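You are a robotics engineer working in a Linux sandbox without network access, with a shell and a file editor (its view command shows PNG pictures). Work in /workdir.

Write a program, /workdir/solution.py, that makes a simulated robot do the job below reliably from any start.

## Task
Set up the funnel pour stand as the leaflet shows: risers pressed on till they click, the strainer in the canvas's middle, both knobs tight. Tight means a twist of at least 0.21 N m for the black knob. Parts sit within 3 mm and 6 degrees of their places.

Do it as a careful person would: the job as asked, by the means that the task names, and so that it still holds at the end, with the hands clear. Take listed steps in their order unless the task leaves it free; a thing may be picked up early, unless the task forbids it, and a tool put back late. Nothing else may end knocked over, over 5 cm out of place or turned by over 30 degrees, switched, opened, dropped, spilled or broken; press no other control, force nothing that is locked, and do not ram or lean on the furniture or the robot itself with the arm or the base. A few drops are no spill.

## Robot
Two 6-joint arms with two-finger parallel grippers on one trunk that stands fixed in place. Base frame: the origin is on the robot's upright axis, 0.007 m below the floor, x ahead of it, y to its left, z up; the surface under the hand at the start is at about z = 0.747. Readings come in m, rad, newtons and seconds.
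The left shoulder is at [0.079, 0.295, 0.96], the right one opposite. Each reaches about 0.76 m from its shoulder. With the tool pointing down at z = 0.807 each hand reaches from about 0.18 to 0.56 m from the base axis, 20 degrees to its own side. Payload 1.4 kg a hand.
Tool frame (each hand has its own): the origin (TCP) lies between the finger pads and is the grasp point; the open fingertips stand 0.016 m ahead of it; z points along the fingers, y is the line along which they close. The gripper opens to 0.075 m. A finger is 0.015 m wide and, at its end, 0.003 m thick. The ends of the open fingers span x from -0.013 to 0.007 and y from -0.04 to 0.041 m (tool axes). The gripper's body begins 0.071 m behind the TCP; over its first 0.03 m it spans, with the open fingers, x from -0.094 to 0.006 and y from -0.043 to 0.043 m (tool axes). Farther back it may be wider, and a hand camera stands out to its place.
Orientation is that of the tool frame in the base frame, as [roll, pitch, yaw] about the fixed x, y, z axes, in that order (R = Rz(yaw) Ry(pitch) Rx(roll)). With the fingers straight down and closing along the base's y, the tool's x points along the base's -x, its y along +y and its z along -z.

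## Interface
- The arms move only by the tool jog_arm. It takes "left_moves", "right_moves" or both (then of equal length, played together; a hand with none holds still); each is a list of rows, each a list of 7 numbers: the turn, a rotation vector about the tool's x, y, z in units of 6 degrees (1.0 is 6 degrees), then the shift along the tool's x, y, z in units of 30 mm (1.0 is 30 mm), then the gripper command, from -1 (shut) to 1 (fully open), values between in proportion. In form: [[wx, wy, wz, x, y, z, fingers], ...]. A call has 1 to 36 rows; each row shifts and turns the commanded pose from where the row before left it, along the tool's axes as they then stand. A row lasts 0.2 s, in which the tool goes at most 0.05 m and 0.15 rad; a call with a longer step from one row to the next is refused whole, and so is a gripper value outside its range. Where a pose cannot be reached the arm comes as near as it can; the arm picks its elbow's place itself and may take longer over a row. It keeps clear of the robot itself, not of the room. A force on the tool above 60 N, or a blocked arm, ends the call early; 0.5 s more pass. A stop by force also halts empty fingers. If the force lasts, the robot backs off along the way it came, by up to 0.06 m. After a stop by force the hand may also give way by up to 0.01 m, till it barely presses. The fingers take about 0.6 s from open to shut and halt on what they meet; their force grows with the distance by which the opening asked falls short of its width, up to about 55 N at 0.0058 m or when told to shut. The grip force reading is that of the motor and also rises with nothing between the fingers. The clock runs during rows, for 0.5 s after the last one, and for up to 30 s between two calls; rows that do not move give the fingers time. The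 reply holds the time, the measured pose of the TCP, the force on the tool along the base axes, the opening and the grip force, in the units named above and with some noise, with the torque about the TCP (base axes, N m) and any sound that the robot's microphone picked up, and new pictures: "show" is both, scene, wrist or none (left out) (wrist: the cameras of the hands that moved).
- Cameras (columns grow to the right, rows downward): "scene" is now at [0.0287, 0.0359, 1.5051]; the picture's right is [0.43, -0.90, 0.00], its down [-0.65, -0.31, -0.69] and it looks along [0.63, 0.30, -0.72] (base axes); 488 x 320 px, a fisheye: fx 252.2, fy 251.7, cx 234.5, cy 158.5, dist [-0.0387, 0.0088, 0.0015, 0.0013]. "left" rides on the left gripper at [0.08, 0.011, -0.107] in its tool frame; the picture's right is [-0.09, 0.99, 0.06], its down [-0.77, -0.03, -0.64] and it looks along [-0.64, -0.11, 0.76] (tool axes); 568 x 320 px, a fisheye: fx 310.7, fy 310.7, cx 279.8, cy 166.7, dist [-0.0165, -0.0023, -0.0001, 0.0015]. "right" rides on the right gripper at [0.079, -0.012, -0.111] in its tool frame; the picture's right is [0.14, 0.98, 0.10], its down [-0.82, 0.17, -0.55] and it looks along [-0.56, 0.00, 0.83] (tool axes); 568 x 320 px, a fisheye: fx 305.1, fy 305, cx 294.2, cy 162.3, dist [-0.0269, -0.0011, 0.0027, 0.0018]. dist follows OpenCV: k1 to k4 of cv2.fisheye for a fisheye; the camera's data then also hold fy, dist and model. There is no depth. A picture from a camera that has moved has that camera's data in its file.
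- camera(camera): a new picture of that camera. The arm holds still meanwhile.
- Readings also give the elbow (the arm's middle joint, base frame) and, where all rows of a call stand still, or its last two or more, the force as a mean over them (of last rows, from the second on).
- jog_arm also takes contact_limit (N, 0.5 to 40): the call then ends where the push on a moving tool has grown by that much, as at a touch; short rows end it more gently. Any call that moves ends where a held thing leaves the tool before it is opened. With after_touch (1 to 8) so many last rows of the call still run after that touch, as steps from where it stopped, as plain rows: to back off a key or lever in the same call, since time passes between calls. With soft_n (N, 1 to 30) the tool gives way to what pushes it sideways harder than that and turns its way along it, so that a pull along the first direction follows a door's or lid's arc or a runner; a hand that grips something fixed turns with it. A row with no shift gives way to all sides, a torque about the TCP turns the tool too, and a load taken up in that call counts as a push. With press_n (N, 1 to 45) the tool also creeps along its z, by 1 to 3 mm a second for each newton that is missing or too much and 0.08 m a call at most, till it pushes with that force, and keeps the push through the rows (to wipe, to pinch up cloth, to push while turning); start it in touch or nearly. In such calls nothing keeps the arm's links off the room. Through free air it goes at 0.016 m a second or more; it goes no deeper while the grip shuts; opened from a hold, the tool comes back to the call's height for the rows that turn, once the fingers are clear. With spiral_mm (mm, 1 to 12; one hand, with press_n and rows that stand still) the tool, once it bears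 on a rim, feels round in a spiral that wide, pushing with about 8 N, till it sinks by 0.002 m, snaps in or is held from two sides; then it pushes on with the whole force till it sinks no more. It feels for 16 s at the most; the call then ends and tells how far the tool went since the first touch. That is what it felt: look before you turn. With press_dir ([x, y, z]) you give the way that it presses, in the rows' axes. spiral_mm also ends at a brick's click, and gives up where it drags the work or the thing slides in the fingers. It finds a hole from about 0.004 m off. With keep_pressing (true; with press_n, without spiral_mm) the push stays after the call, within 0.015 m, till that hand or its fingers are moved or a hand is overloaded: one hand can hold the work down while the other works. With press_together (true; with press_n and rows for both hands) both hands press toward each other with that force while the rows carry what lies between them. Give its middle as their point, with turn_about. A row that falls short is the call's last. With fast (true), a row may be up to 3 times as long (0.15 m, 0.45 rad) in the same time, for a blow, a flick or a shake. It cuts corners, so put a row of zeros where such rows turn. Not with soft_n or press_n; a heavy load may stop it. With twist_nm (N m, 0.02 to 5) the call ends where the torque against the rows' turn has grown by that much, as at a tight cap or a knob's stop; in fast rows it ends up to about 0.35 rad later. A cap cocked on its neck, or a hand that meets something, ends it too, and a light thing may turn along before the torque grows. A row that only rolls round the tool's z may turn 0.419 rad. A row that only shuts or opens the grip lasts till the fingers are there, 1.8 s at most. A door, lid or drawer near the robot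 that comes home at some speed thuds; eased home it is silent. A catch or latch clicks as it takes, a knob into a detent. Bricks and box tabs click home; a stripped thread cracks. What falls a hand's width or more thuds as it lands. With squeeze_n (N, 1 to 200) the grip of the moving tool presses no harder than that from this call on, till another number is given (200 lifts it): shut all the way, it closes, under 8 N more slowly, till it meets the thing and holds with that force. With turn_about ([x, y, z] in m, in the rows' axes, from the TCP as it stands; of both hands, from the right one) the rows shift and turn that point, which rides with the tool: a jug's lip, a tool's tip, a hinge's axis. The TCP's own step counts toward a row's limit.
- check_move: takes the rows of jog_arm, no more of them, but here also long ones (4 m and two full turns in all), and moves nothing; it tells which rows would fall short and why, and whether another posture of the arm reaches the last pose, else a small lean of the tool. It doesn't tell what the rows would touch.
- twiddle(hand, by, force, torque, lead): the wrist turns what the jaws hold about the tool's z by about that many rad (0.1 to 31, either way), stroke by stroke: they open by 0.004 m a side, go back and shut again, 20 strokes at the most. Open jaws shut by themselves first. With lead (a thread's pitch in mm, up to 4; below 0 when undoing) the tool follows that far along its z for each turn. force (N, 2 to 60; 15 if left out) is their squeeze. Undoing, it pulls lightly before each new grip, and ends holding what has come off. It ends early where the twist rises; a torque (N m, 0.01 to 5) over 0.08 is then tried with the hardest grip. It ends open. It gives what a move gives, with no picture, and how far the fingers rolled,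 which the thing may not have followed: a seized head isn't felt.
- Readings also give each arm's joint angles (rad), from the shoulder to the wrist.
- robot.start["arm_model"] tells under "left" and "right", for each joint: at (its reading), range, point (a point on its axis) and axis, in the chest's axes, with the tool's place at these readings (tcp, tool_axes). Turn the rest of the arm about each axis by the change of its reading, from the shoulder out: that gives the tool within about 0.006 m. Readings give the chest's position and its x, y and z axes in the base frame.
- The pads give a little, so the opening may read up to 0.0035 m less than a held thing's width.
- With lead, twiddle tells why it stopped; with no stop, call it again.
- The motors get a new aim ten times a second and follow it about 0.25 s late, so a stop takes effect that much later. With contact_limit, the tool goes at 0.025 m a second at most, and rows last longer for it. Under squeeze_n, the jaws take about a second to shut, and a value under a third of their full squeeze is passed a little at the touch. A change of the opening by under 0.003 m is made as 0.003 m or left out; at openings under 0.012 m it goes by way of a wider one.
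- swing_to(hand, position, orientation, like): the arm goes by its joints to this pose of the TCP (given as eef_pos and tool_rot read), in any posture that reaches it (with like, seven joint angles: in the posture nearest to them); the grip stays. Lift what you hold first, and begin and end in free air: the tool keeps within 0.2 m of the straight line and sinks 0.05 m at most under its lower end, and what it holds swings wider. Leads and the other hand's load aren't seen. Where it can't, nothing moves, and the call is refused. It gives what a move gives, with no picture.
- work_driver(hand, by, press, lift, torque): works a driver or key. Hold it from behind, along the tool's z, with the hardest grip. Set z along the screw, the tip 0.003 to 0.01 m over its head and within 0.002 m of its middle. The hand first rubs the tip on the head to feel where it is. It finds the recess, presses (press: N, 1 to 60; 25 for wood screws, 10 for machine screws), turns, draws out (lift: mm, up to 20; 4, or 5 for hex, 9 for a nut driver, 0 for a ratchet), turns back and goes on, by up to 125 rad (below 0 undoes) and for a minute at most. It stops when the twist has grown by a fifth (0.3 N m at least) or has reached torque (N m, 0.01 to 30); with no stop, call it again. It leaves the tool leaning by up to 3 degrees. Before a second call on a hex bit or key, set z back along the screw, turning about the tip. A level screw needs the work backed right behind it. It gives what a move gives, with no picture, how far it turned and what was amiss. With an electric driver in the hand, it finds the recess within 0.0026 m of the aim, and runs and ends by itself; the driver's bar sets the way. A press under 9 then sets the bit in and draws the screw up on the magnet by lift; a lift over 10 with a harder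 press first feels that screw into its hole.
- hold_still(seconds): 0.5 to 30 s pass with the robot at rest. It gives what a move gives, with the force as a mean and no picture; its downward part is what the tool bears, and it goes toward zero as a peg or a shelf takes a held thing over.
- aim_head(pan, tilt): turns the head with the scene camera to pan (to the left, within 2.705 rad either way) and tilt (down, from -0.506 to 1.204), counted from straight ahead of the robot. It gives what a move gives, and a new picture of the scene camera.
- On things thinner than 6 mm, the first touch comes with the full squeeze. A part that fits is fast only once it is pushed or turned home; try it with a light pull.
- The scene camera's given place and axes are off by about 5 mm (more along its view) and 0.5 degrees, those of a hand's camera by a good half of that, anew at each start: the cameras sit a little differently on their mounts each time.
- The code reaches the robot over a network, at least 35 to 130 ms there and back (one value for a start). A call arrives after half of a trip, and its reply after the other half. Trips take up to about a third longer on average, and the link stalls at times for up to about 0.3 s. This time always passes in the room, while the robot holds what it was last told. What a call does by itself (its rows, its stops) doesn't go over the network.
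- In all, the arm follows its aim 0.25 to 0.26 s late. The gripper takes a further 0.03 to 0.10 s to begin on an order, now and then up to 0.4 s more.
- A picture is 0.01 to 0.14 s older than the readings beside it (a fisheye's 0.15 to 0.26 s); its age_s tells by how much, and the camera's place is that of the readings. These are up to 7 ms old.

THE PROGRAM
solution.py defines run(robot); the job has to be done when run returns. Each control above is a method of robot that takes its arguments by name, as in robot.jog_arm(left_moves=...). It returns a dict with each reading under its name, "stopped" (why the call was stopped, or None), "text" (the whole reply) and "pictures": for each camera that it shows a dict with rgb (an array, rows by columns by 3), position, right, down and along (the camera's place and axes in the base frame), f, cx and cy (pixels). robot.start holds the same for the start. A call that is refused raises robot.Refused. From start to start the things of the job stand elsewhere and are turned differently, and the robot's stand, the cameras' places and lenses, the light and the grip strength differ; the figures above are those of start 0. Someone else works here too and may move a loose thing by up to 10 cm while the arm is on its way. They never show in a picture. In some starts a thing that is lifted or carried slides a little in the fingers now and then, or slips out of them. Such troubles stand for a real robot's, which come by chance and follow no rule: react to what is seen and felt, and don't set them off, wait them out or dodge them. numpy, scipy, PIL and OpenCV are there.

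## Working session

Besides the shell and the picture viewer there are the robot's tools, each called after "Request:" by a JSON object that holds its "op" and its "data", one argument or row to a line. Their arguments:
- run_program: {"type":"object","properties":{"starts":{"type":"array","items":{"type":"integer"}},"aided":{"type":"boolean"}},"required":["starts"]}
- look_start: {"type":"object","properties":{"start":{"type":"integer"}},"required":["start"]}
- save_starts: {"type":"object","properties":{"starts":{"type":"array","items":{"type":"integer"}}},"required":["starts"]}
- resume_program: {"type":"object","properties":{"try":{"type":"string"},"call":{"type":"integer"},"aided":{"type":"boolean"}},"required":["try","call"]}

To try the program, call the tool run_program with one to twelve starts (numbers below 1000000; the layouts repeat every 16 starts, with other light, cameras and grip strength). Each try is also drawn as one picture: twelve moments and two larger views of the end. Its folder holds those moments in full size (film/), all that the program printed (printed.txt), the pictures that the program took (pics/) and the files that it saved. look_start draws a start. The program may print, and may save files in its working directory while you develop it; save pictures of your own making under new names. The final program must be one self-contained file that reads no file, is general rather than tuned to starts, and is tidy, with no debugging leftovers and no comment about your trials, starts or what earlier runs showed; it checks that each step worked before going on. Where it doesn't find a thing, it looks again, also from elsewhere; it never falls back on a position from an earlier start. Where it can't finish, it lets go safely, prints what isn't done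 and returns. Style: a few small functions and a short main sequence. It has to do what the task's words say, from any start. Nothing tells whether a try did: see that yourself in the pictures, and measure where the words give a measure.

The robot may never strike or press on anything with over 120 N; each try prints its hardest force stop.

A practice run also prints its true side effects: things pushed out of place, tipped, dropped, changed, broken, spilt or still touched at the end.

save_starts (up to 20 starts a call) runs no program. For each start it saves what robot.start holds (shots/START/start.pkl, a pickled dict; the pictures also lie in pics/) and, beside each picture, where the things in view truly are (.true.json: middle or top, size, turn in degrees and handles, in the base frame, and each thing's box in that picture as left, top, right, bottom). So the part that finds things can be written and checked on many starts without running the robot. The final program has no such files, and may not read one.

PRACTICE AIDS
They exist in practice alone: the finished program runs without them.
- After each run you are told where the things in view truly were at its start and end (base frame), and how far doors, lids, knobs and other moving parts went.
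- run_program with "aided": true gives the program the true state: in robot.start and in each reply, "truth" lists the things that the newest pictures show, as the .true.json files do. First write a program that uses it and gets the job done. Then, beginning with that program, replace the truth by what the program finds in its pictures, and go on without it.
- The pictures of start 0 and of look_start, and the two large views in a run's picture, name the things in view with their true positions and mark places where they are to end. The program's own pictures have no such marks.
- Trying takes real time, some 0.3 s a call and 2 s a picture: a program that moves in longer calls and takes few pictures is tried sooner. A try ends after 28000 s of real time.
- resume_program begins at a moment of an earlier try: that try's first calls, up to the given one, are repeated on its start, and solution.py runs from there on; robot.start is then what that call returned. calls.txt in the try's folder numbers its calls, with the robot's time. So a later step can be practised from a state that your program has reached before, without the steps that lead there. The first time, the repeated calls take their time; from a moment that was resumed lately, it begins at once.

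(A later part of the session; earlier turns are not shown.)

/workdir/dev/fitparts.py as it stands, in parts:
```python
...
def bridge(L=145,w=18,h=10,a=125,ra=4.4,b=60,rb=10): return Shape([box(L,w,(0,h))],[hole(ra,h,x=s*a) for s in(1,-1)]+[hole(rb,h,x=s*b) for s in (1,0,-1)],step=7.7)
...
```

View /workdir/runs/081_start208/film.png

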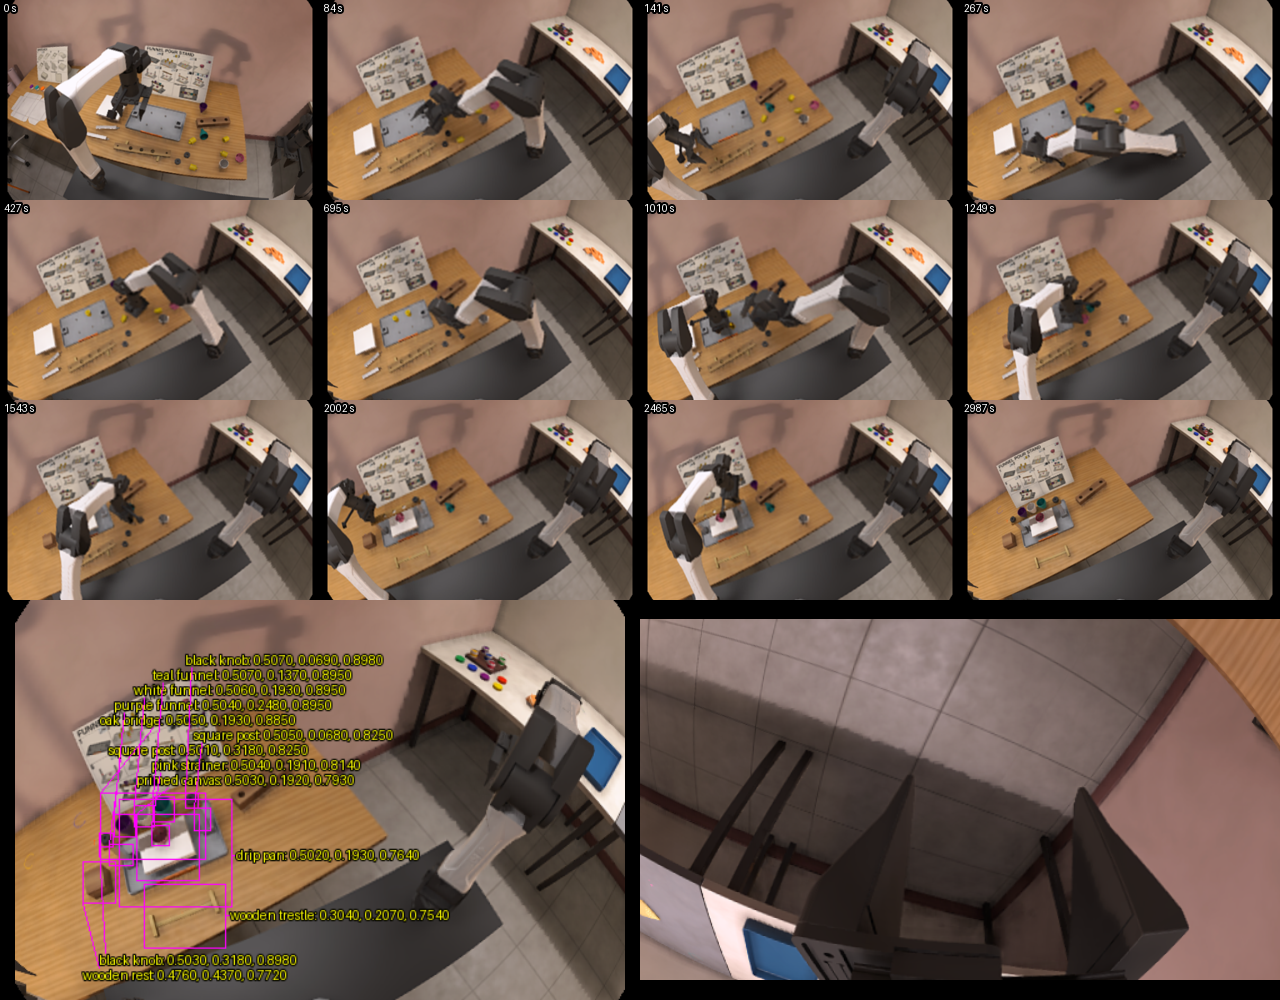

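```bash
cd /workdir && cmp solution.py runs/081_start200/solution.py && echo same; cat > /tmp/m081.py <<'E'
import numpy as np
# pan(x,y,z,turn), canvas(+turn), strainer, post, post, bridge(+turn), purple, white, teal, knob, knob
D={
200:[(538,-104,761,-88),(539,-104,791,2),(539,-104,812),(534,21,823,-90),(542,-228,823,90),(538,-103,882,92),(536,-48,892),(538,-102,892),(540,-160,892),(542,-228,895),(534,21,895)],
201:[(552,28,762,-76),(553,28,792,-166),(551,28,813),(522,150,824,-79),(583,-93,824,11),(553,28,883,104),(540,83,893),(554,28,893),(567,-27,893),(522,150,896),(583,-93,896)],
202:[(564,45,763,-79),(564,45,793,101),(565,45,814),(539,167,825,-81),(589,-78,825,9),(564,45,884,101),(554,101,894),(564,46,894),(576,-9,894),(589,-78,897),(539,167,897)],
203:[(400,108,748,-87),(400,108,778,-87),(400,107,799),(395,233,810,-90),(406,-17,810,90),(401,108,869,93),(398,164,879),(401,109,879),(403,53,879),(395,233,882),(406,-17,882)],
204:[(555,-69,765,-90),(555,-70,795,90),(557,-71,816),(555,-195,827,88),(555,56,827,-92),(555,-70,886,-90),(555,-14,896),(556,-69,896),(555,-125,896),(555,-195,899),(555,56,899)],
205:[(451,26,753,89),(452,27,782,89),(451,29,803),(449,-99,815,87),(453,152,815,-94),(451,26,874,89),(450,-30,884),(450,26,884),(452,82,884),(449,-99,887),(453,152,887)],
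206:[(458,31,751,76),(459,31,780,-14),(458,32,801),(429,-91,812,-16),(488,152,812,-106),(458,31,872,76),(446,-24,882),(458,31,882),(472,86,882),(488,152,885),(429,-91,885)],
207:[(470,82,760,-97),(471,83,790,172),(471,84,811),(455,-42,822,-100),(486,206,822,-99),(470,82,881,83),(477,137,891),(470,82,891),(463,27,891),(455,-42,894),(487,206,894)],
208:[(502,193,764,-89),(503,192,793,1),(504,191,814),(501,318,825,-90),(505,68,825,-91),(505,193,885,-89),(504,248,895),(506,193,895),(507,137,895),(507,69,898),(503,318,898)],
209:[(443,-12,755,-83),(442,-12,785,-82),(442,-11,806),(427,111,817,-83),(459,-136,817,95),(443,-12,876,97),(436,43,886),(444,-13,886),(450,-67,886),(459,-136,889),(427,111,889)],
210:[(591,40,766,88),(592,40,796,88),(591,39,817),(596,165,828,-4),(586,-84,828,86),(590,41,887,88),(588,-16,897),(590,40,897),(593,96,897),(586,-84,900),(596,165,900)],
215:[(559,-60,757,-79),(560,-60,787,101),(560,-60,808),(582,-183,819,8),(536,62,819,-82),(559,-60,878,101),(549,-4,888),(559,-59,888),(569,-114,888),(536,62,891),(582,-183,891)],
}
N='can str pos pos bri pur whi tea kno kno'.split()
for s,(p,*r) in D.items():
    a=np.radians(p[3]);R=np.array([[np.cos(a),np.sin(a)],[-np.sin(a),np.cos(a)]])
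    o=[];worst=0;ang=0
    for n,q in zip(N,r):
        v=R@(np.array(q[:2])-p[:2])
        x0={'pur':-56,'tea':56,'pos':125*np.sign(v[0]),'kno':125*np.sign(v[0])}.get(n,0)
        v[0]-=x0;worst=max(worst,np.hypot(*v))
        if len(q)>3: ang=max(ang,abs((q[3]-p[3]+45)%90-45))
        o.append('%s %.1f/%d'%(n,np.hypot(*v),q[2]-p[2]))
    print(s,' '.join(o),'| str-can %.1f'%np.hypot(r[1][0]-r[0][0],r[1][1]-r[0][1]),'worst %.1f ang %d'%(worst,ang))
E
python3 /tmp/m081.py; ls runs/081_start208/film runs/081_start208/pics | head -30; tail -3 runs/081_start208/calls.txt | cut -c1-400; for d in runs/081_start*; do echo $d $(grep -ci thud $d/calls.txt) $(grep -ci click $d/calls.txt); done
```

```text
same
200 can 1.0/30 str 1.0/51 pos 0.4/62 pos 1.0/62 bri 1.0/121 pur 0.1/131 whi 2.0/131 tea 0.1/131 kno 1.0/134 kno 0.4/134 | str-can 0.0 worst 2.0 ang 2
201 can 1.0/30 str 1.0/51 pos 0.8/62 pos 0.8/62 bri 1.0/121 pur 1.7/131 whi 2.0/131 tea 1.6/131 kno 0.8/134 kno 0.8/134 | str-can 2.0 worst 2.0 ang 3
202 can 0.0/30 str 1.0/51 pos 1.3/62 pos 1.2/62 bri 0.0/121 pur 1.2/131 whi 1.0/131 tea 1.6/131 kno 1.2/134 kno 1.3/134 | str-can 1.0 worst 1.6 ang 2
203 can 0.0/30 str 1.0/51 pos 1.6/62 pos 0.6/62 bri 1.0/121 pur 0.9/131 whi 1.4/131 tea 0.9/131 kno 1.6/134 kno 0.6/134 | str-can 1.0 worst 1.6 ang 3
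204 can 1.0/30 str 2.8/51 pos 1.0/62 pos 0.0/62 bri 1.0/121 pur 1.0/131 whi 1.0/131 tea 0.0/131 kno 1.0/134 kno 0.0/134 | str-can 2.2 worst 2.8 ang 2
205 can 1.4/29 str 3.0/50 pos 0.2/62 pos 1.0/62 bri 0.0/121 pur 0.0/131 whi 1.0/131 tea 0.0/131 kno 0.2/134 kno 1.0/134 | str-can 2.2 worst 3.0 ang 3
206 can 1.0/29 str 1.0/50 pos 1.4/61 pos 0.4/61 bri 0.0/121 pur 1.7/131 whi 0.0/131 tea 0.8/131 kno 0.4/134 kno 1.4/134 | str-can 1.4 worst 1.7 ang 2
207 can 1.4/30 str 2.2/51 pos 0.2/62 pos 0.8/62 bri 0.0/121 pur 0.6/131 whi 0.0/131 tea 0.6/131 kno 0.2/134 kno 1.8/134 | str-can 1.0 worst 2.2 ang 3
208 can 1.4/29 str 2.8/50 pos 1.2/61 pos 0.8/61 bri 3.0/121 pur 3.1/131 whi 4.0/131 tea 4.0/131 kno 3.0/134 kno 3.2/134 | str-can 1.4 worst 4.0 ang 2
209 can 1.0/30 str 1.4/51 pos 1.3/62 pos 0.8/62 bri 0.0/121 pur 0.6/131 whi 1.4/131 tea 0.6/131 kno 0.8/134 kno 1.3/134 | str-can 1.0 worst 1.4 ang 2
210 can 1.0/30 str 1.0/51 pos 0.6/62 pos 1.1/62 bri 1.4/121 pur 1.0/131 whi 1.0/131 tea 0.1/131 kno 1.1/134 kno 0.6/134 | str-can 1.4 worst 1.4 ang 2
215 can 1.0/30 str 1.0/51 pos 0.9/62 pos 1.1/62 bri 0.0/121 pur 1.2/131 whi 1.0/131 tea 1.2/131 kno 1.1/134 kno 0.9/134 | str-can 0.0 worst 1.2 ang 3
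runs/081_start208/film:
00_0s.png
01_84s.png
02_141s.png
03_267s.png
04_427s.png
05_695s.png
06_1010s.png
07_1249s.png
08_1543s.png
09_2002s.png
10_2465s.png
11_2987s.png

runs/081_start208/pics:
000_left.json
000_left.png
000_right.json
000_right.png
000_scene.json
000_scene.png
006_scene.json
006_scene.png
007_scene.json
007_scene.png
012_right.json
012_right.png
017_right.json
017_right.png
022_right.json
1651 2978.3 s camera
1652 2986.6 s jog_arm
1653 2987.4 s swing_to
runs/081_start200 0 0
runs/081_start201 0 0
runs/081_start202 0 0
runs/081_start203 0 0
runs/081_start204 0 0
runs/081_start205 0 0
runs/081_start206 0 0
runs/081_start207 0 0
runs/081_start208 0 0
runs/081_start209 0 0
runs/081_start210 0 0
runs/081_start215 0 0
```

```bash
cd /workdir && sed -n 1400,1813p solution.py
```

```text
    view = arm.look(nudged(arm.hold, slip)) if crossed and norm(slip) > 0.01 else arm.look()
    pan, found = find_stand(bench, view, wide and not crossed)
    if found > FOUND:
        bearing = bearing if crossed else heading(pan)
        cross_in(view, pan, arm.held.pose, (kind is CANVAS) * axes * [30, 0, 30] @ axes.T)
    if not places:
        raise Trouble("the stand isn't where it was seen")
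    return crossed


def over(arm, seat, height=0.0):
    """The tool's pose that has the held part at a height over a seat on the stand."""
    return arm.bench.pan.pose @ shift(height * Z) @ seat @ inv(arm.hold)


def off_seat(arm, seat):
    foot = shift(arm.held.kind.foot)
    return gap(seat @ foot, inv(arm.bench.pan.pose) @ arm.tool @ arm.hold @ foot)


def line_up(arm, seat, height):
    """Brings the held part to a height over its seat, steering by sight."""
    arm.travel(arm.joints(over(arm, seat, height + 0.015)))
    watch(arm)
    for attempt in range(5):
        sight(arm, attempt == 0)
        miss = off_seat(arm, seat)
        if attempt and norm(miss[:2]) < 0.002 + attempt * MM and miss[2] < height + 0.008:
            return
        arm.settle(over(arm, seat, height), NEAR * [1.5, 1.5, 2, 0.7, 0.7, 1])
    raise Trouble("the %s doesn't get over its place" % arm.held.name)


def tap(arm, seat, offset=(0, 0, 0)):
    """Lowers the held part toward its seat. Returns the height at which it bears."""
    arm.touch(shift(offset) @ over(arm, seat), TOO_LOW)
    return off_seat(arm, seat)[2]


def is_seated(bench, thing, seat):
    """Looks whether a part that was let go sits in its place; if it sits close by, notes where."""
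    seat = nearest(seat @ thing.kind.turns, inv(bench.pan.pose) @ thing.pose)
    shape, thing.pose, thing.placed = thing.kind.detail, bench.pan.pose @ seat, False
    for choice in range(3):
        view = bench.look_at(thing.centre, 0.18 + 0.7 * shape.radius, choice)
        pan, found = find_stand(bench, view, True)
        if found < FOUND:
            continue
        bench.move(bench.pan, pan)
        view.others, place = bench.cover(thing), pan @ seat
        exact = fit([view], shape, place, [0.4 * MM] * 3 + [0.003] * 3, widths=(2, 1.3))[1]
        pose, score = track(view, shape, place, [0.01, 0.01, 0.002, 0.02, 0.02, 0.002 if thing.kind.sides == ROUND else 0.1], 20)
        worst = norm(apply(pose, shape.corners) - apply(place, shape.corners), axis=1).max()
        if score > FOUND and (norm(gap(place, pose)[:2]) > 1.8 * MM if thing.kind is STRAINER else worst > 6 * MM and score > exact + 0.1):
            thing.pose, thing.perched = pose, True
            return False
        if score > FOUND:
            return True
    return False


# ---------------------------------------------------------------- the leaflet's steps

TAPS = MM * np.vstack([np.zeros((2, 3)), ring(1.7, 0, sides=6)[[0, 3, 5, 2, 4, 1]], ring(3.2, 0, sides=8)[np.arange(8) * 3 % 8]])
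CANVAS_SEAT, STUD_TIP, PITCH = 38.5 * MM, 6 * MM, 1.25 * MM
NOTCH, TIGHT = np.pi / 16, 0.29  # a knob is turned notch by notch (rad) till its twist has grown by so much (N m)


def feel_in(arm, seat, rim, taps=TAPS):
    """Lowers the held part onto its seat; as long as it stays up on the rim, lifts it and tries again close by.

    It passes the rim on the shoulder's own arc, which it keeps to however that joint jerks."""
    for count, offset in enumerate(taps):
        mouth, arc = shift(offset) @ over(arm, seat, rim), arm.levers(arm.q, apply(arm.hold, arm.held.kind.foot))[1, :3]
        arm.settle(shift(7 * MM * arc / arc[2]) @ mouth, NEAR * [1, 1, 1.3, 1.5, 1.5, 1])
        if arm.touch(mouth, 2 * MM, arc / arc[2]) < -2 * MM and (tap(arm, seat, offset) > 0.25 * rim or arm.held.kind is FUNNEL):
            sight(arm)
        *aside, height = off_seat(arm, seat)[:3]
        if norm(aside) < TOO_WIDE and -TOO_LOW < height < min(0.6 * rim, 0.01 + 0.004 * count) or arm.bench.clicked:
            return
        arm.move(shift((0.008 + max(rim - height, 0)) * Z) @ arm.tool)
        sight(arm)
    raise Trouble("the %s doesn't go in" % arm.held.name)


def take_by_nub(arm, pose):
    """Moves the fingers up a riser that stands on its peg, till their tips bear on its shoulder."""
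    arm.grip(0.044)
    arm.hold = shift(np.array([3, 0, 16]) * MM - apply(arm.hold, 0.03 * Z)) @ arm.hold
    tool = pose @ inv(arm.hold)
    arm.settle(shift(0.01 * Z) @ tool, NEAR * [1.5, 1.5, 1.3, 1, 1, 3])
    arm.grip(0.022)
    arm.touch(tool, 0.01)
    arm.grip(0)


def press_riser(arm, seat):
    """Sets the riser on its peg and pushes ever harder till it clicks. For more than the pads would bear, it is taken by its nub."""
    bench = arm.bench
    try:
        line_up(arm, seat, 0.018)
        feel_in(arm, seat, 0.0097)
    except Trouble:
        if not bench.clicked:
            raise
    pose = bench.use(arm).held.pose
    for attempt, forces in enumerate([(6, 12, 20, 28), (14, 28, 34, 40, 45, 50), (28, 40, 45, 50, 54)]):
        if attempt:
            take_by_nub(arm, pose)
        base = arm.q
        for force in *forces, 0:
            with suppress(Trouble):  # a hard push may be reported as a blocked arm
                arm.push(base, force * (not bench.clicked))
            if bench.clicked:
                return


def lay_canvas(arm, seat):
    """The hand can't lie flat so low. It hooks the far side behind the risers' nubs, sinks with an ever looser grip and draws the fingers off."""
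    def tilted(tilt, pull=0.0):
        return nearest(shift(CANVAS_SEAT * Z) @ CANVAS.turns, seat) @ shift((0.055 - pull) * X) @ spin(Y, tilt) @ shift(-0.052 * X)

    def ease(goal, pace, wider=0.0):
        if arm.width > 0.008:
            with suppress(Trouble):  # the canvas is meant to leave the fingers
                if wider:
                    arm.grip(arm.width + wider, 3)
                arm.move(goal, pace)

    dip, last = angle(seat[:3, 2], Z), 8 * DEG
    line_up(arm, tilted(dip), 0.016)
    arm.settle(over(arm, tilted(dip)), 1.5 * NEAR)
    arm.grip(0, 3)
    start, (hooked, drawn, free) = arm.tool, (over(arm, tilted(last, pull) @ prised(dip - last), -0.003) for pull in (0.01, 0.02, 0.05))
    for part in 0.33, 0.67, 1:
        ease(nudged(start, part * gap(start, hooked)), 0.005)
    for _ in range(3):
        if arm.tool[2, 3] > hooked[2, 3] + 6 * MM:
            ease(hooked, 0.005, 3 * MM)
    ease(drawn, 0.005)
    ease(free, 0.005, 4 * MM)
    arm.hold = inv(arm.tool) @ arm.bench.pan.pose @ tilted(0, 0.003)


def stand_strainer(arm, seat):
    line_up(arm, seat, 0.009)
    for attempt in range(6):
        arm.settle(over(arm, seat, 4 * MM))
        arm.settle(over(arm, seat, 0.5 * MM), NEAR * [1, 1, 0.5, 1, 1, 2])
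        sight(arm)
        if norm(off_seat(arm, seat)[:3] * [1, 1, 0.5]) < (1.1 + 0.2 * attempt) * MM:
            return


def stand_post(arm, seat):
    """The post goes in leaning, one corner first; drawn into the socket's corner, it is set upright."""
    def foot(lean, slide, height):
        tipped = shift((0.01 + slide) * corner) @ turn(lean * DEG * unit(np.cross(Z, corner))) @ shift(-0.01 * corner)
        return over(arm, seat @ tipped, height)

    for reach, corner in zip((3, 4.5, 6, 6), sorted(box(1, 1, 0)[::2], key=lambda corner: -arm.hold[2, :3] @ corner)):
        line_up(arm, seat, 0.036)
        arm.settle(foot(8, -reach * MM, 0.034), NEAR * 1.6)
        height = arm.touch(foot(8, -reach * MM, 0), -0.015)
        for lean, slide, sink in (8, 0, 2), (8, reach, 3), (4, reach, 4), (0, reach - 1, 6), (0, 0, 9):
            arm.move(foot(lean, slide * MM, height - sink * MM), 0.004)
        if tap(arm, seat) < 0.012:
            return
        arm.move(over(arm, seat, 0.045))
    raise Trouble("the post doesn't go in")


def lay_bridge(arm, seat):
    """The end by the hand goes on first. Held loosely, the other end is swung to and fro till it drops on its stud."""
    def swung(rise, swing=0, along=0):
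        ends = spin(Z, swing / (2 * SPAN)) @ spin(Y, -rise / (2 * SPAN))
        return seat @ shift(BRIDGE.foot + along * MM * X) @ ends @ shift(-BRIDGE.foot)

    for height in 3 * MM, -MM, MM, -MM:
        line_up(arm, swung(20), 0.024)
        feel_in(arm, swung(20), 0.016)
        sight(arm)
        for alongs, swing in ((0,), 6), ((2, -2), 9):
            arm.settle(over(arm, swung(12), 3 * MM), NEAR * [1, 1, 1, 0.6, 0.6, 0.4])
            arm.grip(0, 2)
            for along, aside in [*itertools.product(alongs, (0, swing, -swing)), (0, 0)]:
                arm.move(over(arm, swung(0, aside, along), height - abs(along) * MM), 0.003)
            arm.grip(0)
            seen = sight(arm)
            ends = apply(inv(arm.bench.pan.pose @ seat) @ arm.held.pose, np.outer([1, -1], BRIDGE.foot))
            if seen and abs(ends[:, 2]).max() < 0.009:
                return
        arm.move(shift(0.03 * Z) @ arm.tool, 0.005)
    raise Trouble("the bridge doesn't go on")


def takes_bridge_along(arm, seat):
    """Tries the held knob with a light pull: on its thread it lifts the bridge's end."""
    bench, low, (bridge,) = arm.bench, arm.tool, arm.bench.named("bridge")
    view = arm.look()
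    view.others = bench.cover(bridge)
    before = track(view, BRIDGE.shape, bridge.pose, [0.005, 0.005, 0.001, 0.008, 0.008, 0.03], 10)[0]
    arm.settle(shift(0.012 * Z) @ low, NEAR * [3, 3, 1.3, 2, 2, 3])
    view = arm.look()
    view.others, rise = bench.cover(bridge), arm.tool[2, 3] - low[2, 3]
    way = bench.pan.pose[:3, 0] * np.sign(seat[0, 3])
    lifted = nudged(before, rise * np.r_[Z / 2, np.cross(way, Z) / (2 * SPAN * MM)])
    stayed, came = (fit([view], BRIDGE.shape, pose, [0.5 * MM] * 3 + [0.003] * 3, widths=(2.5, 1.3))[1] for pose in (before, lifted))
    return came > stayed or rise < 5 * MM


def stroke_arc(arm, knob, seat):
    """The knob's poses, notch by notch, along the longest stroke that the arm has room for."""
    circle = seat @ spin(Z, -NOTCH * np.arange(48))
    cost = arm.effort(over(arm, circle), 0.055, knob) + strain(arm.joints(over(arm, circle, 0.03)))
    return circle[min((slice(first, first + count + 1) for first in range(0, 32, 2) for count in (4, 8, 12)),
                      key=lambda part: cost[part].max() - 4 * np.log(part.stop - part.start))]


def wind(arm, arc, enough=np.inf):
    """Turns a threaded knob down stroke by stroke, for so many turns or till it is tight; toward the thread's end it feels the twist at each notch.

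    The knob is tight when the twist has ended a stroke, and is there again at once in a new grip."""
    knob, higher, twists, stiff = arm.held, 1.5 * MM, arm.held.twists, False
    for _ in range(300 // (len(arc) - 1)):
        level = higher + max(STUD_TIP - MM - PITCH * knob.wound, 0)
        with suppress(Trouble):
            arm.grip(0.055)
            back = arc[norm(arc - inv(arm.bench.pan.pose) @ knob.pose, axis=(1, 2)).argmin()::-1]
            arm.follow(arm.joints(over(arm, back, level + MM)))
            arm.relax()
            arm.settle(over(arm, arc[0], level), NEAR * [2, 2, 1.2, 2, 2, 3])
            arm.grip(0, KNOB.squeeze)
            if not 0.025 < arm.width < 0.0335:  # the fingers have slid off its top, or have the bridge
                higher = np.clip(higher + 2 * MM * np.sign(arm.width - 0.03), -6 * MM, 8 * MM)
                continue
            notches, retry = 4 if knob.wound < 3.5 else 1, stiff
            for count, path in enumerate(arm.joints(over(arm, arc[1:], level)).reshape(-1, notches, 6)):
                twists.append(arm.follow(path, 0.012)[arm.name + "_moment"][2])
                knob.wound += notches * NOTCH / (2 * np.pi)
                stiff = twists[-1] > np.median(twists) + TIGHT
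                if stiff:
                    break
            if stiff and retry and count < 2 or knob.wound > enough:
                return
    let_go(arm)
    raise Failure("a knob doesn't get tight")


def screw_knob(arm, seat):
    """Starts the knob on its thread. The first one is left loose, so that the frame still gives; the second is tightened."""
    bench, arc = arm.bench, stroke_arc(arm, arm.held, seat)
    for count, offset in enumerate(TAPS[1:]):
        if count % 3 == 0:
            line_up(arm, arc[0], STUD_TIP + 0.008)
        bench.use(arm).settle(shift(offset) @ over(arm, arc[0], STUD_TIP + 5 * MM))
        height = tap(arm, arc[0], offset)
        arm.follow(arm.joints(shift(offset) @ over(arm, arc[1:], height - MM)))
        if takes_bridge_along(arm, seat):
            with suppress(Trouble):
                arm.settle(over(arm, arc[-1], STUD_TIP - MM), 2 * NEAR)
            wind(arm, arc, np.inf if bench.loose_knob else 0.7)
            bench.loose_knob = bench.loose_knob or (arm, arm.held, arm.hold, seat, bench.pan.pose[2, 3])
            return
    raise Trouble("the knob doesn't catch its thread")


def tighten_first_knob(bench):
    """Goes back to the knob that was left loose, with the hand and the hold that started it."""
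    arm, knob, hold, seat, level = bench.loose_knob
    bench.move(bench.pan, shift((level - bench.pan.pose[2, 3]) * Z) @ bench.pan.pose)
    arm.hold, arm.opening = hold, 0.055
    arc = stroke_arc(arm, knob, seat)
    bench.use(arm).travel(arm.joints(over(arm, arc[0], 0.035)))
    for reach, height in (40, 0.02), (12, STUD_TIP):
        view, place = arm.look(), bench.pan.pose @ shift((STUD_TIP - 2 * MM) * Z) @ seat
        view.others = []
        pose, score = track(view, KNOB.shape, place, [0.01, 0.01, 0.0005, 0.01, 0.01, 0.2], reach)
        if score < FOUND:
            raise Trouble("the knob isn't where it was left")
        bench.move(bench.pan, shift(gap(place, pose)[:3]) @ bench.pan.pose)
        arm.settle(over(arm, arc[0], height), 2 * NEAR)
    knob.pose, arm.held = arm.tool @ hold, knob
    wind(arm, arc)
    bench.loose_knob = None
    let_go(arm)
    knob.pose = bench.pan.pose @ seat


def straighten_frame(arm):
    """The frame has play in its sockets. The hand draws it upright by the part that it holds, while the other hand watches."""
    bench, (bridge,) = arm.bench, arm.bench.named("bridge")
    for _ in range(4):
        arm.push(arm.q)
        view = arm.other.look()
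        view.others = bench.cover(bench.pan)
        pan, found = track(view, PAN.shape, bench.pan.pose, RESTING, 12)
        view.others, upright = bench.cover(bridge), pan @ inv(bench.pan.pose) @ bridge.pose
        pose, score = track(view, BRIDGE.shape, upright, [0.004, 0.004, 0.0003, 0.001, 0.001, 0.004], 12)
        sway = gap(upright, pose)[:3] @ pan[:3, 1]
        if min(found, score) < FOUND or not MM < abs(sway) < 7 * MM:
            return
        arm.settle(shift(-sway.clip(-2 * MM, 2 * MM) * pan[:3, 1]) @ arm.tool, NEAR * [0.7, 0.7, 1, 1, 1, 1])


def hang_funnel(arm, seat):
    line_up(arm, seat, 0.045)
    feel_in(arm, seat, 0.0295, 2.5 * TAPS)
    straighten_frame(arm)


# Each step: the part, its seats in the pan's frame (mm; the orange stripe is at -y) and how it goes on.
STEPS = [("riser", box(PEG, PEG, (PAN_FLOOR, PAN_FLOOR))[::2], press_riser),
         ("canvas", [(0, 0, 38.5)], lay_canvas),
         ("strainer", [(0, 0, 55.5)], stand_strainer),
         ("post", [(SPAN, 0, PAN_FLOOR), (-SPAN, 0, PAN_FLOOR)], stand_post),
         ("bridge", [(0, 0, 134.5)], lay_bridge),
         ("knob", [(SPAN, 0, 144.5), (-SPAN, 0, 144.5)], screw_knob),
         ("purple funnel", [(-56, 0, 115)], hang_funnel),
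         ("white funnel", [(0, 0, 115)], hang_funnel),
         ("teal funnel", [(56, 0, 115)], hang_funnel)]


# ---------------------------------------------------------------- the job

def bring(bench, thing, seat):
    """Gets a thing into a hand that can take it to its seat. Returns that arm and the seat, turned to suit it."""
    for passes in range(10):
        if not bench.holder:
            if not (thing.perched or locate(bench, thing, sure=FOUND if passes else SURE)):
                raise Trouble("the %s isn't to be found" % thing.name)
            thing.badly_held = awkwardness(bench, thing) > 20
            if too_far(bench, thing):
                rake(bench, thing)
                continue
            arm, grip, grasp, _, _ = plan(bench, thing, bench.pan.pose @ seat)
            pick(arm, thing, grip, grasp)
        bench.holder.look()
        arm, _, _, pose, last = plan(bench, thing, bench.pan.pose @ seat)
        if last:
            return arm, inv(bench.pan.pose) @ pose
        set_down(arm, pose)
    raise Trouble("no good hold on the %s" % thing.name)


def recover(bench, put_back):
    """After a setback: gets the hands clear and finds the stand anew."""
    for arm in bench.arms:
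        if not arm.away:
            arm.relax()
            if arm.held and (arm.opening or arm.width < 0.008):
                arm.held.pose, arm.held = arm.tool @ arm.hold, None
            if not (arm.held or arm.opening):
                arm.grip(arm.width + 0.014)
            arm.move(shift(0.03 * Z) @ arm.tool if arm.held else arm.tool @ shift(-BACK * Z))
    if bench.holder and put_back:
        set_down(bench.holder, bench.holder.held.origin)
    survey_stand(bench)


def choose(bench, name, troublesome):
    """The handiest loose part of that name. One that has given trouble is found again and, if there is another, left for later."""
    if troublesome:
        locate(bench, troublesome)
    return min((t for t in bench.named(name) if not t.placed), key=lambda t: (t is troublesome, awkwardness(bench, t)))


def install(bench, name, seat, fasten):
    """Puts a part of that name on a seat, and starts over after each setback."""
    thing = None
    for bench.setbacks in range(8):
        with suppress(Trouble, bench.robot.Refused):
            if bench.setbacks and not thing.perched:
                recover(bench, bench.setbacks % 2 == 0 and thing.kind is not CANVAS)
            if not (bench.setbacks % 3 or bench.holder or thing and thing.perched):
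                thing = choose(bench, name, thing)
            arm, turned = bring(bench, thing, seat)
            bench.clicked = False
            fasten(arm, turned)
            let_go(arm)
            if thing.kind is KNOB or thing.kind is RISER and bench.clicked or is_seated(bench, thing, seat):
                if thing.kind is RISER and not bench.clicked:
                    bench.doubts.append("a riser stands on its peg, but didn't click")
                thing.pose, thing.placed = nearest(bench.pan.pose @ seat @ thing.kind.turns, thing.pose), True
                return
    raise Trouble("the %s isn't in its place" % name)


def finish_knobs(bench):
    for bench.setbacks in range(5):
        with suppress(Trouble, bench.robot.Refused):
            if bench.setbacks:
                recover(bench, False)
            if bench.loose_knob:
                tighten_first_knob(bench)
            return
    raise Trouble("a knob isn't tight")


def run(robot):
    bench = Bench(robot)
    try:
        take_stock(bench)
        for name, places, fasten in STEPS:
            for place in sorted(np.multiply(places, MM), key=lambda place: -apply(bench.pan.pose, place)[0]):
                install(bench, name, shift(place), fasten)
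            finish_knobs(bench)
        print("Not finished: %s." % "; ".join(bench.doubts) if bench.doubts else "The stand is set up.")
    except (Failure, robot.Refused, ValueError) as failure:
        print("Not finished: %s. Not in place: %s." % (failure, ", ".join(t.name for t in bench.things if t.kind.grips is not None and not t.placed)))
        with suppress(Failure, robot.Refused):
            recover(bench, True)
    with suppress(Failure, robot.Refused):
        bench.use(None)
```

```bash
cd /workdir && tail -150 runs/081_start208/calls.txt | awk '{printf "%s:%s ", $1, $4} END{print ""}'; ls runs/081_start208/pics | grep png | sort -n | tail -70 | tr '\n' ' '; echo; cat dev/pics.py; grep -n "def watch" -A32 solution.py; grep -n "def push" -A22 solution.py;  grep -n "def settle" -A26 solution.py; grep -n "def let_go" -A22 solution.py
```

```text
1504:jog_arm 1505:jog_arm 1506:jog_arm 1507:jog_arm 1508:jog_arm 1509:jog_arm 1510:jog_arm 1511:jog_arm 1512:camera 1513:camera 1514:jog_arm 1515:camera 1516:jog_arm 1517:jog_arm 1518:jog_arm 1519:jog_arm 1520:camera 1521:jog_arm 1522:jog_arm 1523:jog_arm 1524:jog_arm 1525:swing_to 1526:jog_arm 1527:swing_to 1528:camera 1529:jog_arm 1530:swing_to 1531:camera 1532:jog_arm 1533:jog_arm 1534:swing_to 1535:camera 1536:jog_arm 1537:jog_arm 1538:camera 1539:jog_arm 1540:jog_arm 1541:jog_arm 1542:jog_arm 1543:jog_arm 1544:jog_arm 1545:jog_arm 1546:jog_arm 1547:jog_arm 1548:jog_arm 1549:jog_arm 1550:jog_arm 1551:jog_arm 1552:camera 1553:jog_arm 1554:swing_to 1555:jog_arm 1556:swing_to 1557:camera 1558:camera 1559:jog_arm 1560:jog_arm 1561:camera 1562:camera 1563:jog_arm 1564:jog_arm 1565:camera 1566:camera 1567:jog_arm 1568:jog_arm 1569:jog_arm 1570:jog_arm 1571:jog_arm 1572:jog_arm 1573:jog_arm 1574:jog_arm 1575:jog_arm 1576:jog_arm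 1577:jog_arm 1578:jog_arm 1579:jog_arm 1580:jog_arm 1581:jog_arm 1582:jog_arm 1583:camera 1584:camera 1585:jog_arm 1586:camera 1587:jog_arm 1588:jog_arm 1589:jog_arm 1590:jog_arm 1591:swing_to 1592:jog_arm 1593:swing_to 1594:camera 1595:jog_arm 1596:swing_to 1597:camera 1598:jog_arm 1599:swing_to 1600:camera 1601:jog_arm 1602:jog_arm 1603:camera 1604:jog_arm 1605:jog_arm 1606:jog_arm 1607:jog_arm 1608:jog_arm 1609:jog_arm 1610:jog_arm 1611:jog_arm 1612:camera 1613:jog_arm 1614:swing_to 1615:jog_arm 1616:swing_to 1617:camera 1618:camera 1619:jog_arm 1620:jog_arm 1621:jog_arm 1622:camera 1623:camera 1624:jog_arm 1625:camera 1626:camera 1627:jog_arm 1628:jog_arm 1629:jog_arm 1630:jog_arm 1631:jog_arm 1632:jog_arm 1633:jog_arm 1634:jog_arm 1635:jog_arm 1636:jog_arm 1637:jog_arm 1638:jog_arm 1639:jog_arm 1640:camera 1641:camera 1642:jog_arm 1643:camera 1644:jog_arm 1645:jog_arm 1646:jog_arm 1647:jog_arm 1648:swing_to 1649:jog_arm 1650:swing_to 1651:camera 1652:jog_arm 1653:swing_to 
1048_left.png 1056_left.png 1059_left.png 1062_left.png 1065_left.png 1077_left.png 1083_right.png 1084_left.png 1086_right.png 1087_left.png 1095_left.png 1098_left.png 1137_left.png 1140_left.png 1143_left.png 1158_left.png 1163_right.png 1164_left.png 1167_right.png 1168_left.png 1178_left.png 1181_left.png 1316_left.png 1319_left.png 1494_left.png 1499_right.png 1502_right.png 1516_right.png 1519_right.png 1534_right.png 1539_left.png 1542_left.png 1551_left.png 1556_right.png 1557_left.png 1560_right.png 1561_left.png 1576_right.png 1577_left.png 1579_right.png 1584_right.png 1592_left.png 1595_left.png 1599_left.png 1602_left.png 1616_left.png 1621_right.png 1622_left.png 1625_right.png 1626_left.png 1629_right.png 1630_left.png 1647_right.png 1648_left.png 1650_right.png 1659_left.png 1662_left.png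 1665_left.png 1668_left.png 1677_left.png 1682_right.png 1683_left.png 1687_right.png 1688_left.png 1690_right.png 1691_left.png 1705_right.png 1706_left.png 1708_right.png 1716_left.png 
"""pics.py run/start cols scale call...: the program's pictures by call number"""
import sys,glob,cv2,numpy as np,json
d='/workdir/runs/'+sys.argv[1].replace('/','_start')
calls=[int(l.split()[0]) for l in open(d+'/calls.txt') if l.split()[-1] in('camera','aim_head')]
P=sorted(glob.glob(d+'/pics/*.png'),key=lambda f:int(f.split('/')[-1].split('_')[0]))[3:]
assert len(P)==len(calls),(len(P),len(calls))
M=dict(zip(calls,P))
if __name__=='__main__':
    cols,sc=int(sys.argv[2]),float(sys.argv[3]);ims=[]
    for c in map(int,sys.argv[4:]):
        im=cv2.imread(M[c]);im=im if 'scene' in M[c] else im[::-1,::-1]
        im=cv2.resize(cv2.copyMakeBorder(im,0,0,0,568-im.shape[1],0),None,fx=sc,fy=sc,interpolation=cv2.INTER_AREA)
        cv2.putText(im,'%d %s'%(c,M[c].split('_')[-1][:-4]),(3,14),0,.5,(0,255,0),1);ims.append(im)
        j=json.load(open(M[c][:-3]+'json'));print(c,j['position'],j['along'])
    ims+=[ims[0]*0]*(-len(ims)%cols)
    cv2.imwrite('/tmp/m.png',np.vstack([np.hstack(ims[i:i+cols]) for i in range(0,len(ims),cols)]))
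1344:def watch(arm):
1345-    """Brings the other hand's camera to where it sees the held part across the holding hand's line of sight."""
1346-    def penalty(sights):
1347-        alongside, swivel_hidden = (sights @ own) ** 4, np.maximum(0.55 - abs(sights @ arm.tool[:3, 1]), 0) ** 2
1348-        return 8 * alongside * (thing.kind is not CANVAS) + 25 * swivel_hidden * (thing.kind is POST)
1349-
1350-    thing, helper, view = arm.held, arm.other, arm.other.view
1351-    shape, foot = thing.kind.shape, apply(thing.pose, thing.kind.foot)
1352-    own = unit(foot - apply(arm.tool, arm.mount[:3, 3]))
1353-    q, cost = helper.outlooks(thing.centre - 0.02 * Z, 0.24 + 0.5 * shape.radius, 0.7, penalty)
1354-    apart = clearance(helper.balls(q, OPEN), arm.body, 0.1).min(axis=1) > 0.06 + 0.015 * (arm.bench.setbacks % 2)
1355-    q, cost = np.vstack([q[apart][:80], helper.parked]), np.r_[cost[apart][:80], 100]
1356-    points = apply(thing.pose, shape.points[::1 + len(shape.points) // 40])
1357-    for i, tool in enumerate(helper.frames(q)[2]):
1358-        view.pose, view.blockers, view.others = tool @ helper.mount, hand_blockers(tool, OPEN) + arm.body, arm.bench.cover(thing)
1359-        cost[i] += 8 * np.average(~view.shows(points), weights=1 / (0.03 + norm(points - foot, axis=1)))
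1360-    helper.opening = OPEN
1361-    helper.travel(q[min(np.argsort(cost)[:8], key=lambda i: cost[i] + 3 * helper.way_to(q[i])[0])])
1362-
1363-
1364-def swivelled(hold, angle):
1365-    return shift(0.01 * Z) @ spin(Y, angle) @ shift(-0.01 * Z) @ hold
1366-
1367-
1368-def find_held(arm, view, swivel):
1369-    """The pose and score of the held part in the other hand's picture; it may have swivelled in the fingers by so many degrees."""
1370-    view.others = arm.bench.cover(arm.held)
1371-    slack = (np.kron(np.eye(2), arm.tool[:3, :3]) * [0.005, 0.005, 0.005, 0.012, 0.03, 0.012]).T
1372-    fits = [(*track(view, arm.held.kind.shape, arm.tool @ swivelled(arm.hold, degrees * DEG), slack, 14), degrees)
1373-            for degrees in range(-swivel, swivel + 1, 3)]
1374-    return best_of((pose, score - 0.003 * min(abs(degrees), 9)) for pose, score, degrees in fits)
1375-
1376-
816:    def push(self, base, force=0.0):
817-        """Pushes the held part down, from joint angles base. Far out, the arm only finds the force by leaning outward too."""
818-        for slant in np.arange(0, 0.5, 0.02):
819-            aim = base + self.levers(base, self.hold[:3, 3])[:, :3] @ (slant * self.outward(self.reading[:3, 3]) - Z) * force / STIFFNESS
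820-            if norm(gap(self.reading, links(self.side, aim)[2])[:3]) < LONGEST_LEAD:
821-                break
822-        self.ramp(aim, self.opening)
823-
824-    def outward(self, point):
825-        return unit((point - [0.06, -0.3 * self.side, 0]) * [1, 1, 0])
826-
827-    def grip(self, opening, squeeze=200):
828-        """Sets the fingers. The joints' leads are taken off, lest the arm creep on meanwhile."""
829-        self.ramp(self.motors + self.drag(self.q)[1], min(opening, OPEN), squeeze_n=squeeze)
830-
831-    def look(self, *hints):
832-        """A picture from the hand's camera; it also tells how a held part sits in the fingers. Hints are other holds to try."""
833-        view = View(self.robot.camera(camera=self.name)["pictures"][self.name])
834-        if self.held and self.held.kind is not CANVAS:
835-            kind, view.pose, view.blockers = self.held.kind, self.mount, hand_blockers(np.eye(4), self.width)
836-            hold, score = track(view, kind.detail, self.hold, kind.play, 20)
837-            if score < 0.5:
838-                spread = 0, 0, 0.007, 0, 2.5 * kind.play[4], 0
800:    def settle(self, tool, near=NEAR):
801-        return any(self.trim(tool, near) for _ in range(9))
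802-
803-    def touch(self, tool, below, up=Z):
804-        """Lowers the tool toward a pose, and so far below it, till it bears on something. Returns its height over the pose."""
805-        heights = [np.inf] * 8
806-        for _ in range(40):
807-            heights.append(self.tool[2, 3] - tool[2, 3])
808-            friction, sag = self.drag(self.q)
809-            load = (self.aim - self.q - sag - 1.7 * friction)[1]
810-            slow, stuck = np.subtract([heights[-4], heights[-9]], heights[-1]) < 1.5 * MM
811-            if heights[-1] < -below or stuck or load > (-0.002 if slow else 0.01):
812-                break
813-            self.trim(shift((heights[-1] - 4 * MM) * up) @ tool, NEAR * [1, 1, 0.5, 2, 2, 2])
814-        return heights[-1]
815-
816-    def push(self, base, force=0.0):
817-        """Pushes the held part down, from joint angles base. Far out, the arm only finds the force by leaning outward too."""
818-        for slant in np.arange(0, 0.5, 0.02):
819-            aim = base + self.levers(base, self.hold[:3, 3])[:, :3] @ (slant * self.outward(self.reading[:3, 3]) - Z) * force / STIFFNESS
820-            if norm(gap(self.reading, links(self.side, aim)[2])[:3]) < LONGEST_LEAD:
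821-                break
822-        self.ramp(aim, self.opening)
823-
824-    def outward(self, point):
825-        return unit((point - [0.06, -0.3 * self.side, 0]) * [1, 1, 0])
826-
1319:def let_go(arm):
1320-    """Takes the load off the arm, opens a little and draws back."""
1321-    arm.push(arm.q)
1322-    thing, arm.held = arm.held, None
1323-    thing.pose = arm.tool @ arm.hold
1324-    arm.grip(arm.width + 0.014)
1325-    arm.move(arm.tool @ shift(-BACK * Z))
1326-
1327-
1328-def set_down(arm, pose):
1329-    arm.bench.use(arm).travel(arm.joints(shift(LIFT * Z) @ pose @ inv(arm.hold)))
1330-    arm.look()
1331-    arm.move(shift(0.012 * Z) @ pose @ inv(arm.hold))
1332-    arm.touch(pose @ inv(arm.hold), 0.02)
1333-    let_go(arm)
1334-
1335-
1336-def find_stand(bench, view, wide):
1337-    """The pan's pose in a hand's picture, going by all that is placed on it, and a score."""
1338-    last, view.others = bench.pan.pose, bench.cover(*bench.placed)
1339-    level = shift(*last[:2, 3], bench.table if wide else last[2, 3]) @ heading(last)
1340-    pose, score = track(view, bench.stand(), level, STANDING, 12, (0.014 * wide, 0.014 * wide, 0, 0, 0, 0))
1341-    return pose, score
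```

```bash
cd /workdir && python3 dev/pics.py 081/208 3 0.75 1512 1515 1520 1528 1583 1586 1594 1640 1641 1643 1651; cat runs/081_start208/pics/1708_right.json; grep -n "class View" -A32 solution.py; grep -n "^def track" -A22 solution.py; grep -n "^class Bench" -A75 solution.py
```

```text
1512 [0.664, -0.1355, 1.0746] [-0.382, 0.9025, -0.1987]
1515 [0.664, -0.1355, 1.0746] [-0.382, 0.9025, -0.1987]
1520 [0.664, -0.1355, 1.0746] [-0.382, 0.9025, -0.1987]
1528 [0.4087, 0.2157, 1.1541] [0.2986, 0.065, -0.9521]
1583 [0.1404, 0.0295, 1.1191] [0.8451, 0.2712, -0.4607]
1586 [0.1404, 0.0295, 1.1191] [0.8451, 0.2712, -0.4607]
1594 [0.4427, 0.2578, 1.1471] [0.186, -0.303, -0.9347]
1640 [0.4567, -0.259, 1.1238] [0.1056, 0.9484, -0.299]
1641 [0.5355, 0.1383, 1.0487] [-0.1709, -0.0077, -0.9853]
1643 [0.4567, -0.259, 1.1238] [0.1055, 0.9484, -0.299]
1651 [0.4853, 0.227, 1.1549] [0.0303, -0.3654, -0.9304]
{"position": [0.4567, -0.259, 1.1238], "right": [-0.3865, -0.238, -0.8911], "down": [-0.9163, 0.2096, 0.3414], "along": [0.1055, 0.9484, -0.299], "f": 304.8, "cx": 284.4, "cy": 158.5, "fy": 304.7, "dist": [-0.0366, 0.0049, 0.003, 0.0014], "model": "fisheye", "age_s": 0.214}222:class View:
223-    """One picture, with its lens, the camera's pose and the things (shape, pose) that may block it."""
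224-
225-    def __init__(self, picture):
226-        self.rgb = np.ascontiguousarray(picture["rgb"][..., :3], np.float32)
227-        self.size = np.array(self.rgb.shape[1::-1])
228-        self.focal = np.array([picture["f"], picture.get("fy", picture["f"])])
229-        self.centre = np.array([picture["cx"], picture["cy"]])
230-        self.lens = np.r_[np.asarray(picture["dist"])[::-1], 1.0]
231-        self.pose = frame(picture["right"], picture["down"], picture["along"], picture["position"])
232-        self.blockers, self.others = [], []
233-        self.gradients = gradients(self.rgb)
234-
235-    def pixels(self, local):
236-        r = np.maximum(np.hypot(local[..., 0], local[..., 1]), 1e-9)
237-        theta = np.minimum(np.arctan2(r, local[..., 2]), 1.5)
238-        return local[..., :2] * (theta * np.polyval(self.lens, theta ** 2) / r)[..., None] * self.focal + self.centre
239-
240-    def project(self, points):
241-        return self.pixels(apply(inv(self.pose), points))
242-
243-    def rays(self, pixels):
244-        flat = (np.asarray(pixels, float) - self.centre) / self.focal
245-        theta = bent = norm(flat, axis=-1, keepdims=True)
246-        for _ in range(5):
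247-            theta = bent / np.polyval(self.lens, theta ** 2)
248-        return np.concatenate([unit(flat) * np.sin(theta), np.cos(theta)], axis=-1) @ self.pose[:3, :3].T
249-
250-    def sample(self, image, pixels):
251-        grid = np.asarray(pixels, np.float32)
252-        out = cv2.remap(image, grid.reshape(len(grid), -1, 2), None, cv2.INTER_LINEAR, borderMode=cv2.BORDER_REPLICATE)
253-        return out.reshape(grid.shape[:-1] + image.shape[2:])
254-
418:def track(view, shape, pose, slack, reach, spread=(0, 0, 0, 0, 0, 0)):
419-    """Fits a shape that lies within reach pixels of a pose, or of poses spread around it. Returns pose and score."""
420-    starts = [nudged(pose, np.array(step)) for step in itertools.product(*({-s, 0, s} for s in spread))]
421-    return best_of(fit([view], shape, move @ start, slack, start)[:2]
422-                   for start in starts for move in [np.eye(4), *slide(view, shape, start, reach, 2)])
423-
424-
425-# ---------------------------------------------------------------- the robot's shape and joints
426-
427-FINGER_OUTLINE = np.array([(6.0, 23.1, -63), (8.2, 22.3, -52.7), (7.6, 6.35, -12.9), (7.4, 1.8, 13.4),
428-                           (5.5, 0.05, 16.85), (-7.15, -0.45, 13.3), (-41.7, 1.2, -27.4)])
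429-FINGER_TIP = np.array([(7, 0, 16), (7, 2, 16), (-7, 0, 15), (-7, 2, 15), (7, 2, -65), (7, 14, -65), (-74, 2, -65)])
430-FINGER_ROOT = np.array([(7.5, 1, -12), (7.5, 6, -12), (8, 23, -53), (8, 23, -70), (8, 3, -70), (-40, 3, -70)])
431-FINGERS = {side: Shape([piece * [1, side, 1] for piece in (FINGER_TIP, FINGER_ROOT)]) for side in (1, -1)}
432-SLIDE = Shape([box((-94, -18), 58, (-90, -60)), box((-20, 8), (-60, 0), (-80, -61))])
433-LINKS = [Shape([box((-100, -20), 40, (-30, 270))], step=1000), Shape([box((-80, 36), 38, (-36, 110))], step=1000),
434-         Shape([box((-80, -8), 36, (-200, -80)), box((0, 100), 30, (-136, -95))], step=1000), Shape([box(36, 40, (0, 300))], step=1000)]
435-
436-# Balls (x, y, z, radius) that fill the moving parts, for keeping clear of things.
437-FINGER_BALLS = MM * np.array([(5, 1, 14, 2), (-5, 1, 13, 2), (3.5, 1, 4, 3.5), (-11, 1, 4, 3.5), (2, 2, -8, 5),
438-                              (-10, 2, -8, 5), (-20, 2, -8, 5), (0, 5, -22, 7), (-16, 4, -22, 6), (-31, 3, -22, 6),
439-                              (-2, 8, -38, 10), (-24, 7, -38, 9), (-44, 4, -38, 8), (-4, 12, -56, 12),
440-                              (-30, 11, -56, 11), (-58, 9, -56, 10), (-84, 6, -66, 10)])
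876:class Bench:
877-    """The table, what is on it and the two arms that work there."""
878-
879-    def __init__(self, robot):
880-        self.robot, self.table, self.top, self.head_error = robot, 0.74, None, np.eye(4)
881-        self.things = [Thing(*entry) for entry in KIT]
882-        self.pan, = self.named("drip pan")
883-        self.setbacks, self.clicked, self.latest, self.loose_knob, self.doubts = 0, False, None, None, []
884-        self.arms = [Arm(robot, name, self) for name in ("right", "left")]
885-
886-    @property
887-    def holder(self):
888-        return next((arm for arm in self.arms if arm.held), None)
889-
890-    @property
891-    def placed(self):
892-        return [thing for thing in self.things if thing.placed]
893-
894-    def stand(self, *shells):
895-        """The pan's fittings and all that is placed on them, as one shape."""
896-        return joined([(thing.kind.detail, inv(self.pan.pose) @ thing.pose) for thing in self.placed], shells)
897-
898-    def named(self, name):
899-        return [thing for thing in self.things if thing.name == name]
900-
901-    def obstacles(self, *ignored):
902-        return [(TRUNK, UPRIGHT)] + [(t.kind.body, t.pose) for t in self.things if t not in ignored and t.pose is not None]
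903-
904-    def wobbly(self, *ignored):
905-        """The funnels that stand on their spouts."""
906-        return [(shape, pose) for shape, pose in self.obstacles(*ignored, *self.placed) if shape is FUNNEL.body and pose[2, 2] > 0.9]
907-
908-    def cover(self, *ignored):
909-        return self.obstacles(*ignored, *self.named("support"))
910-
911-    def move(self, thing, pose):
912-        """Notes a thing's new pose; the pan and what is placed on it go together."""
913-        if thing.placed:
914-            step = pose @ inv(thing.pose)
915-            for other in self.things:
916-                other.pose = step @ other.pose if other.placed else other.pose
917-        thing.pose = pose
918-
919-    def level(self, point):
920-        """The height of what lies under a point: the table, the pan's floor or the canvas on its risers."""
921-        floors = [t.pose[2, 3] + FLOORS[t.kind] for t in self.things if t.placed and t.kind in FLOORS
922-                  and (abs(apply(inv(t.pose), point)[:2]) < t.kind.shape.half[:2]).all()]
923-        return max(floors, default=self.table)
924-
925-    def exposure(self, points):
926-        """A cost for carrying a part to points high over the table, or outside the part of it that is known."""
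927-        sides = ConvexHull(self.top).equations
928-        outside = (points[:, :2] @ sides[:, :2].T + sides[:, 2] - 0.02).max(axis=1, initial=0)
929-        return 3 * outside + 0.5 * np.maximum(points[:, 2] - self.table - 0.2, 0)
930-
931-    def search(self, view, thing, middle, span):
932-        view.others = self.cover(thing)
933-        level = self.table if max(span) > 0.15 else self.level(middle)
934-        score, pose = search(view, thing, np.r_[middle[:2], level], span)
935-        if pose is not None:
936-            pose = stud_first(view, thing, pose)
937-            pose[2, 3] += max(level - thing.kind.shape.bottom(pose), 0)
938-        return score, pose
939-
940-    def use(self, arm):
941-        """Gets every other arm out of the way; the one that came last goes first."""
942-        for other in sorted(self.arms, key=lambda other: other is not self.latest):
943-            if other is not arm and not other.away:
944-                other.travel(other.parked)
945-        return arm
946-
947-    def look_down(self, y):
948-        """The head's picture of the table around a line straight ahead, y to the left."""
949-        view = View(self.robot.aim_head(pan=1.8 * y, tilt=1.0)["pictures"]["scene"])
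950-        view.pose, view.blockers = self.head_error @ view.pose, [(TRUNK, shift(-0.012 * X)), *self.arms[0].body, *self.arms[1].body]
951-        return view
```

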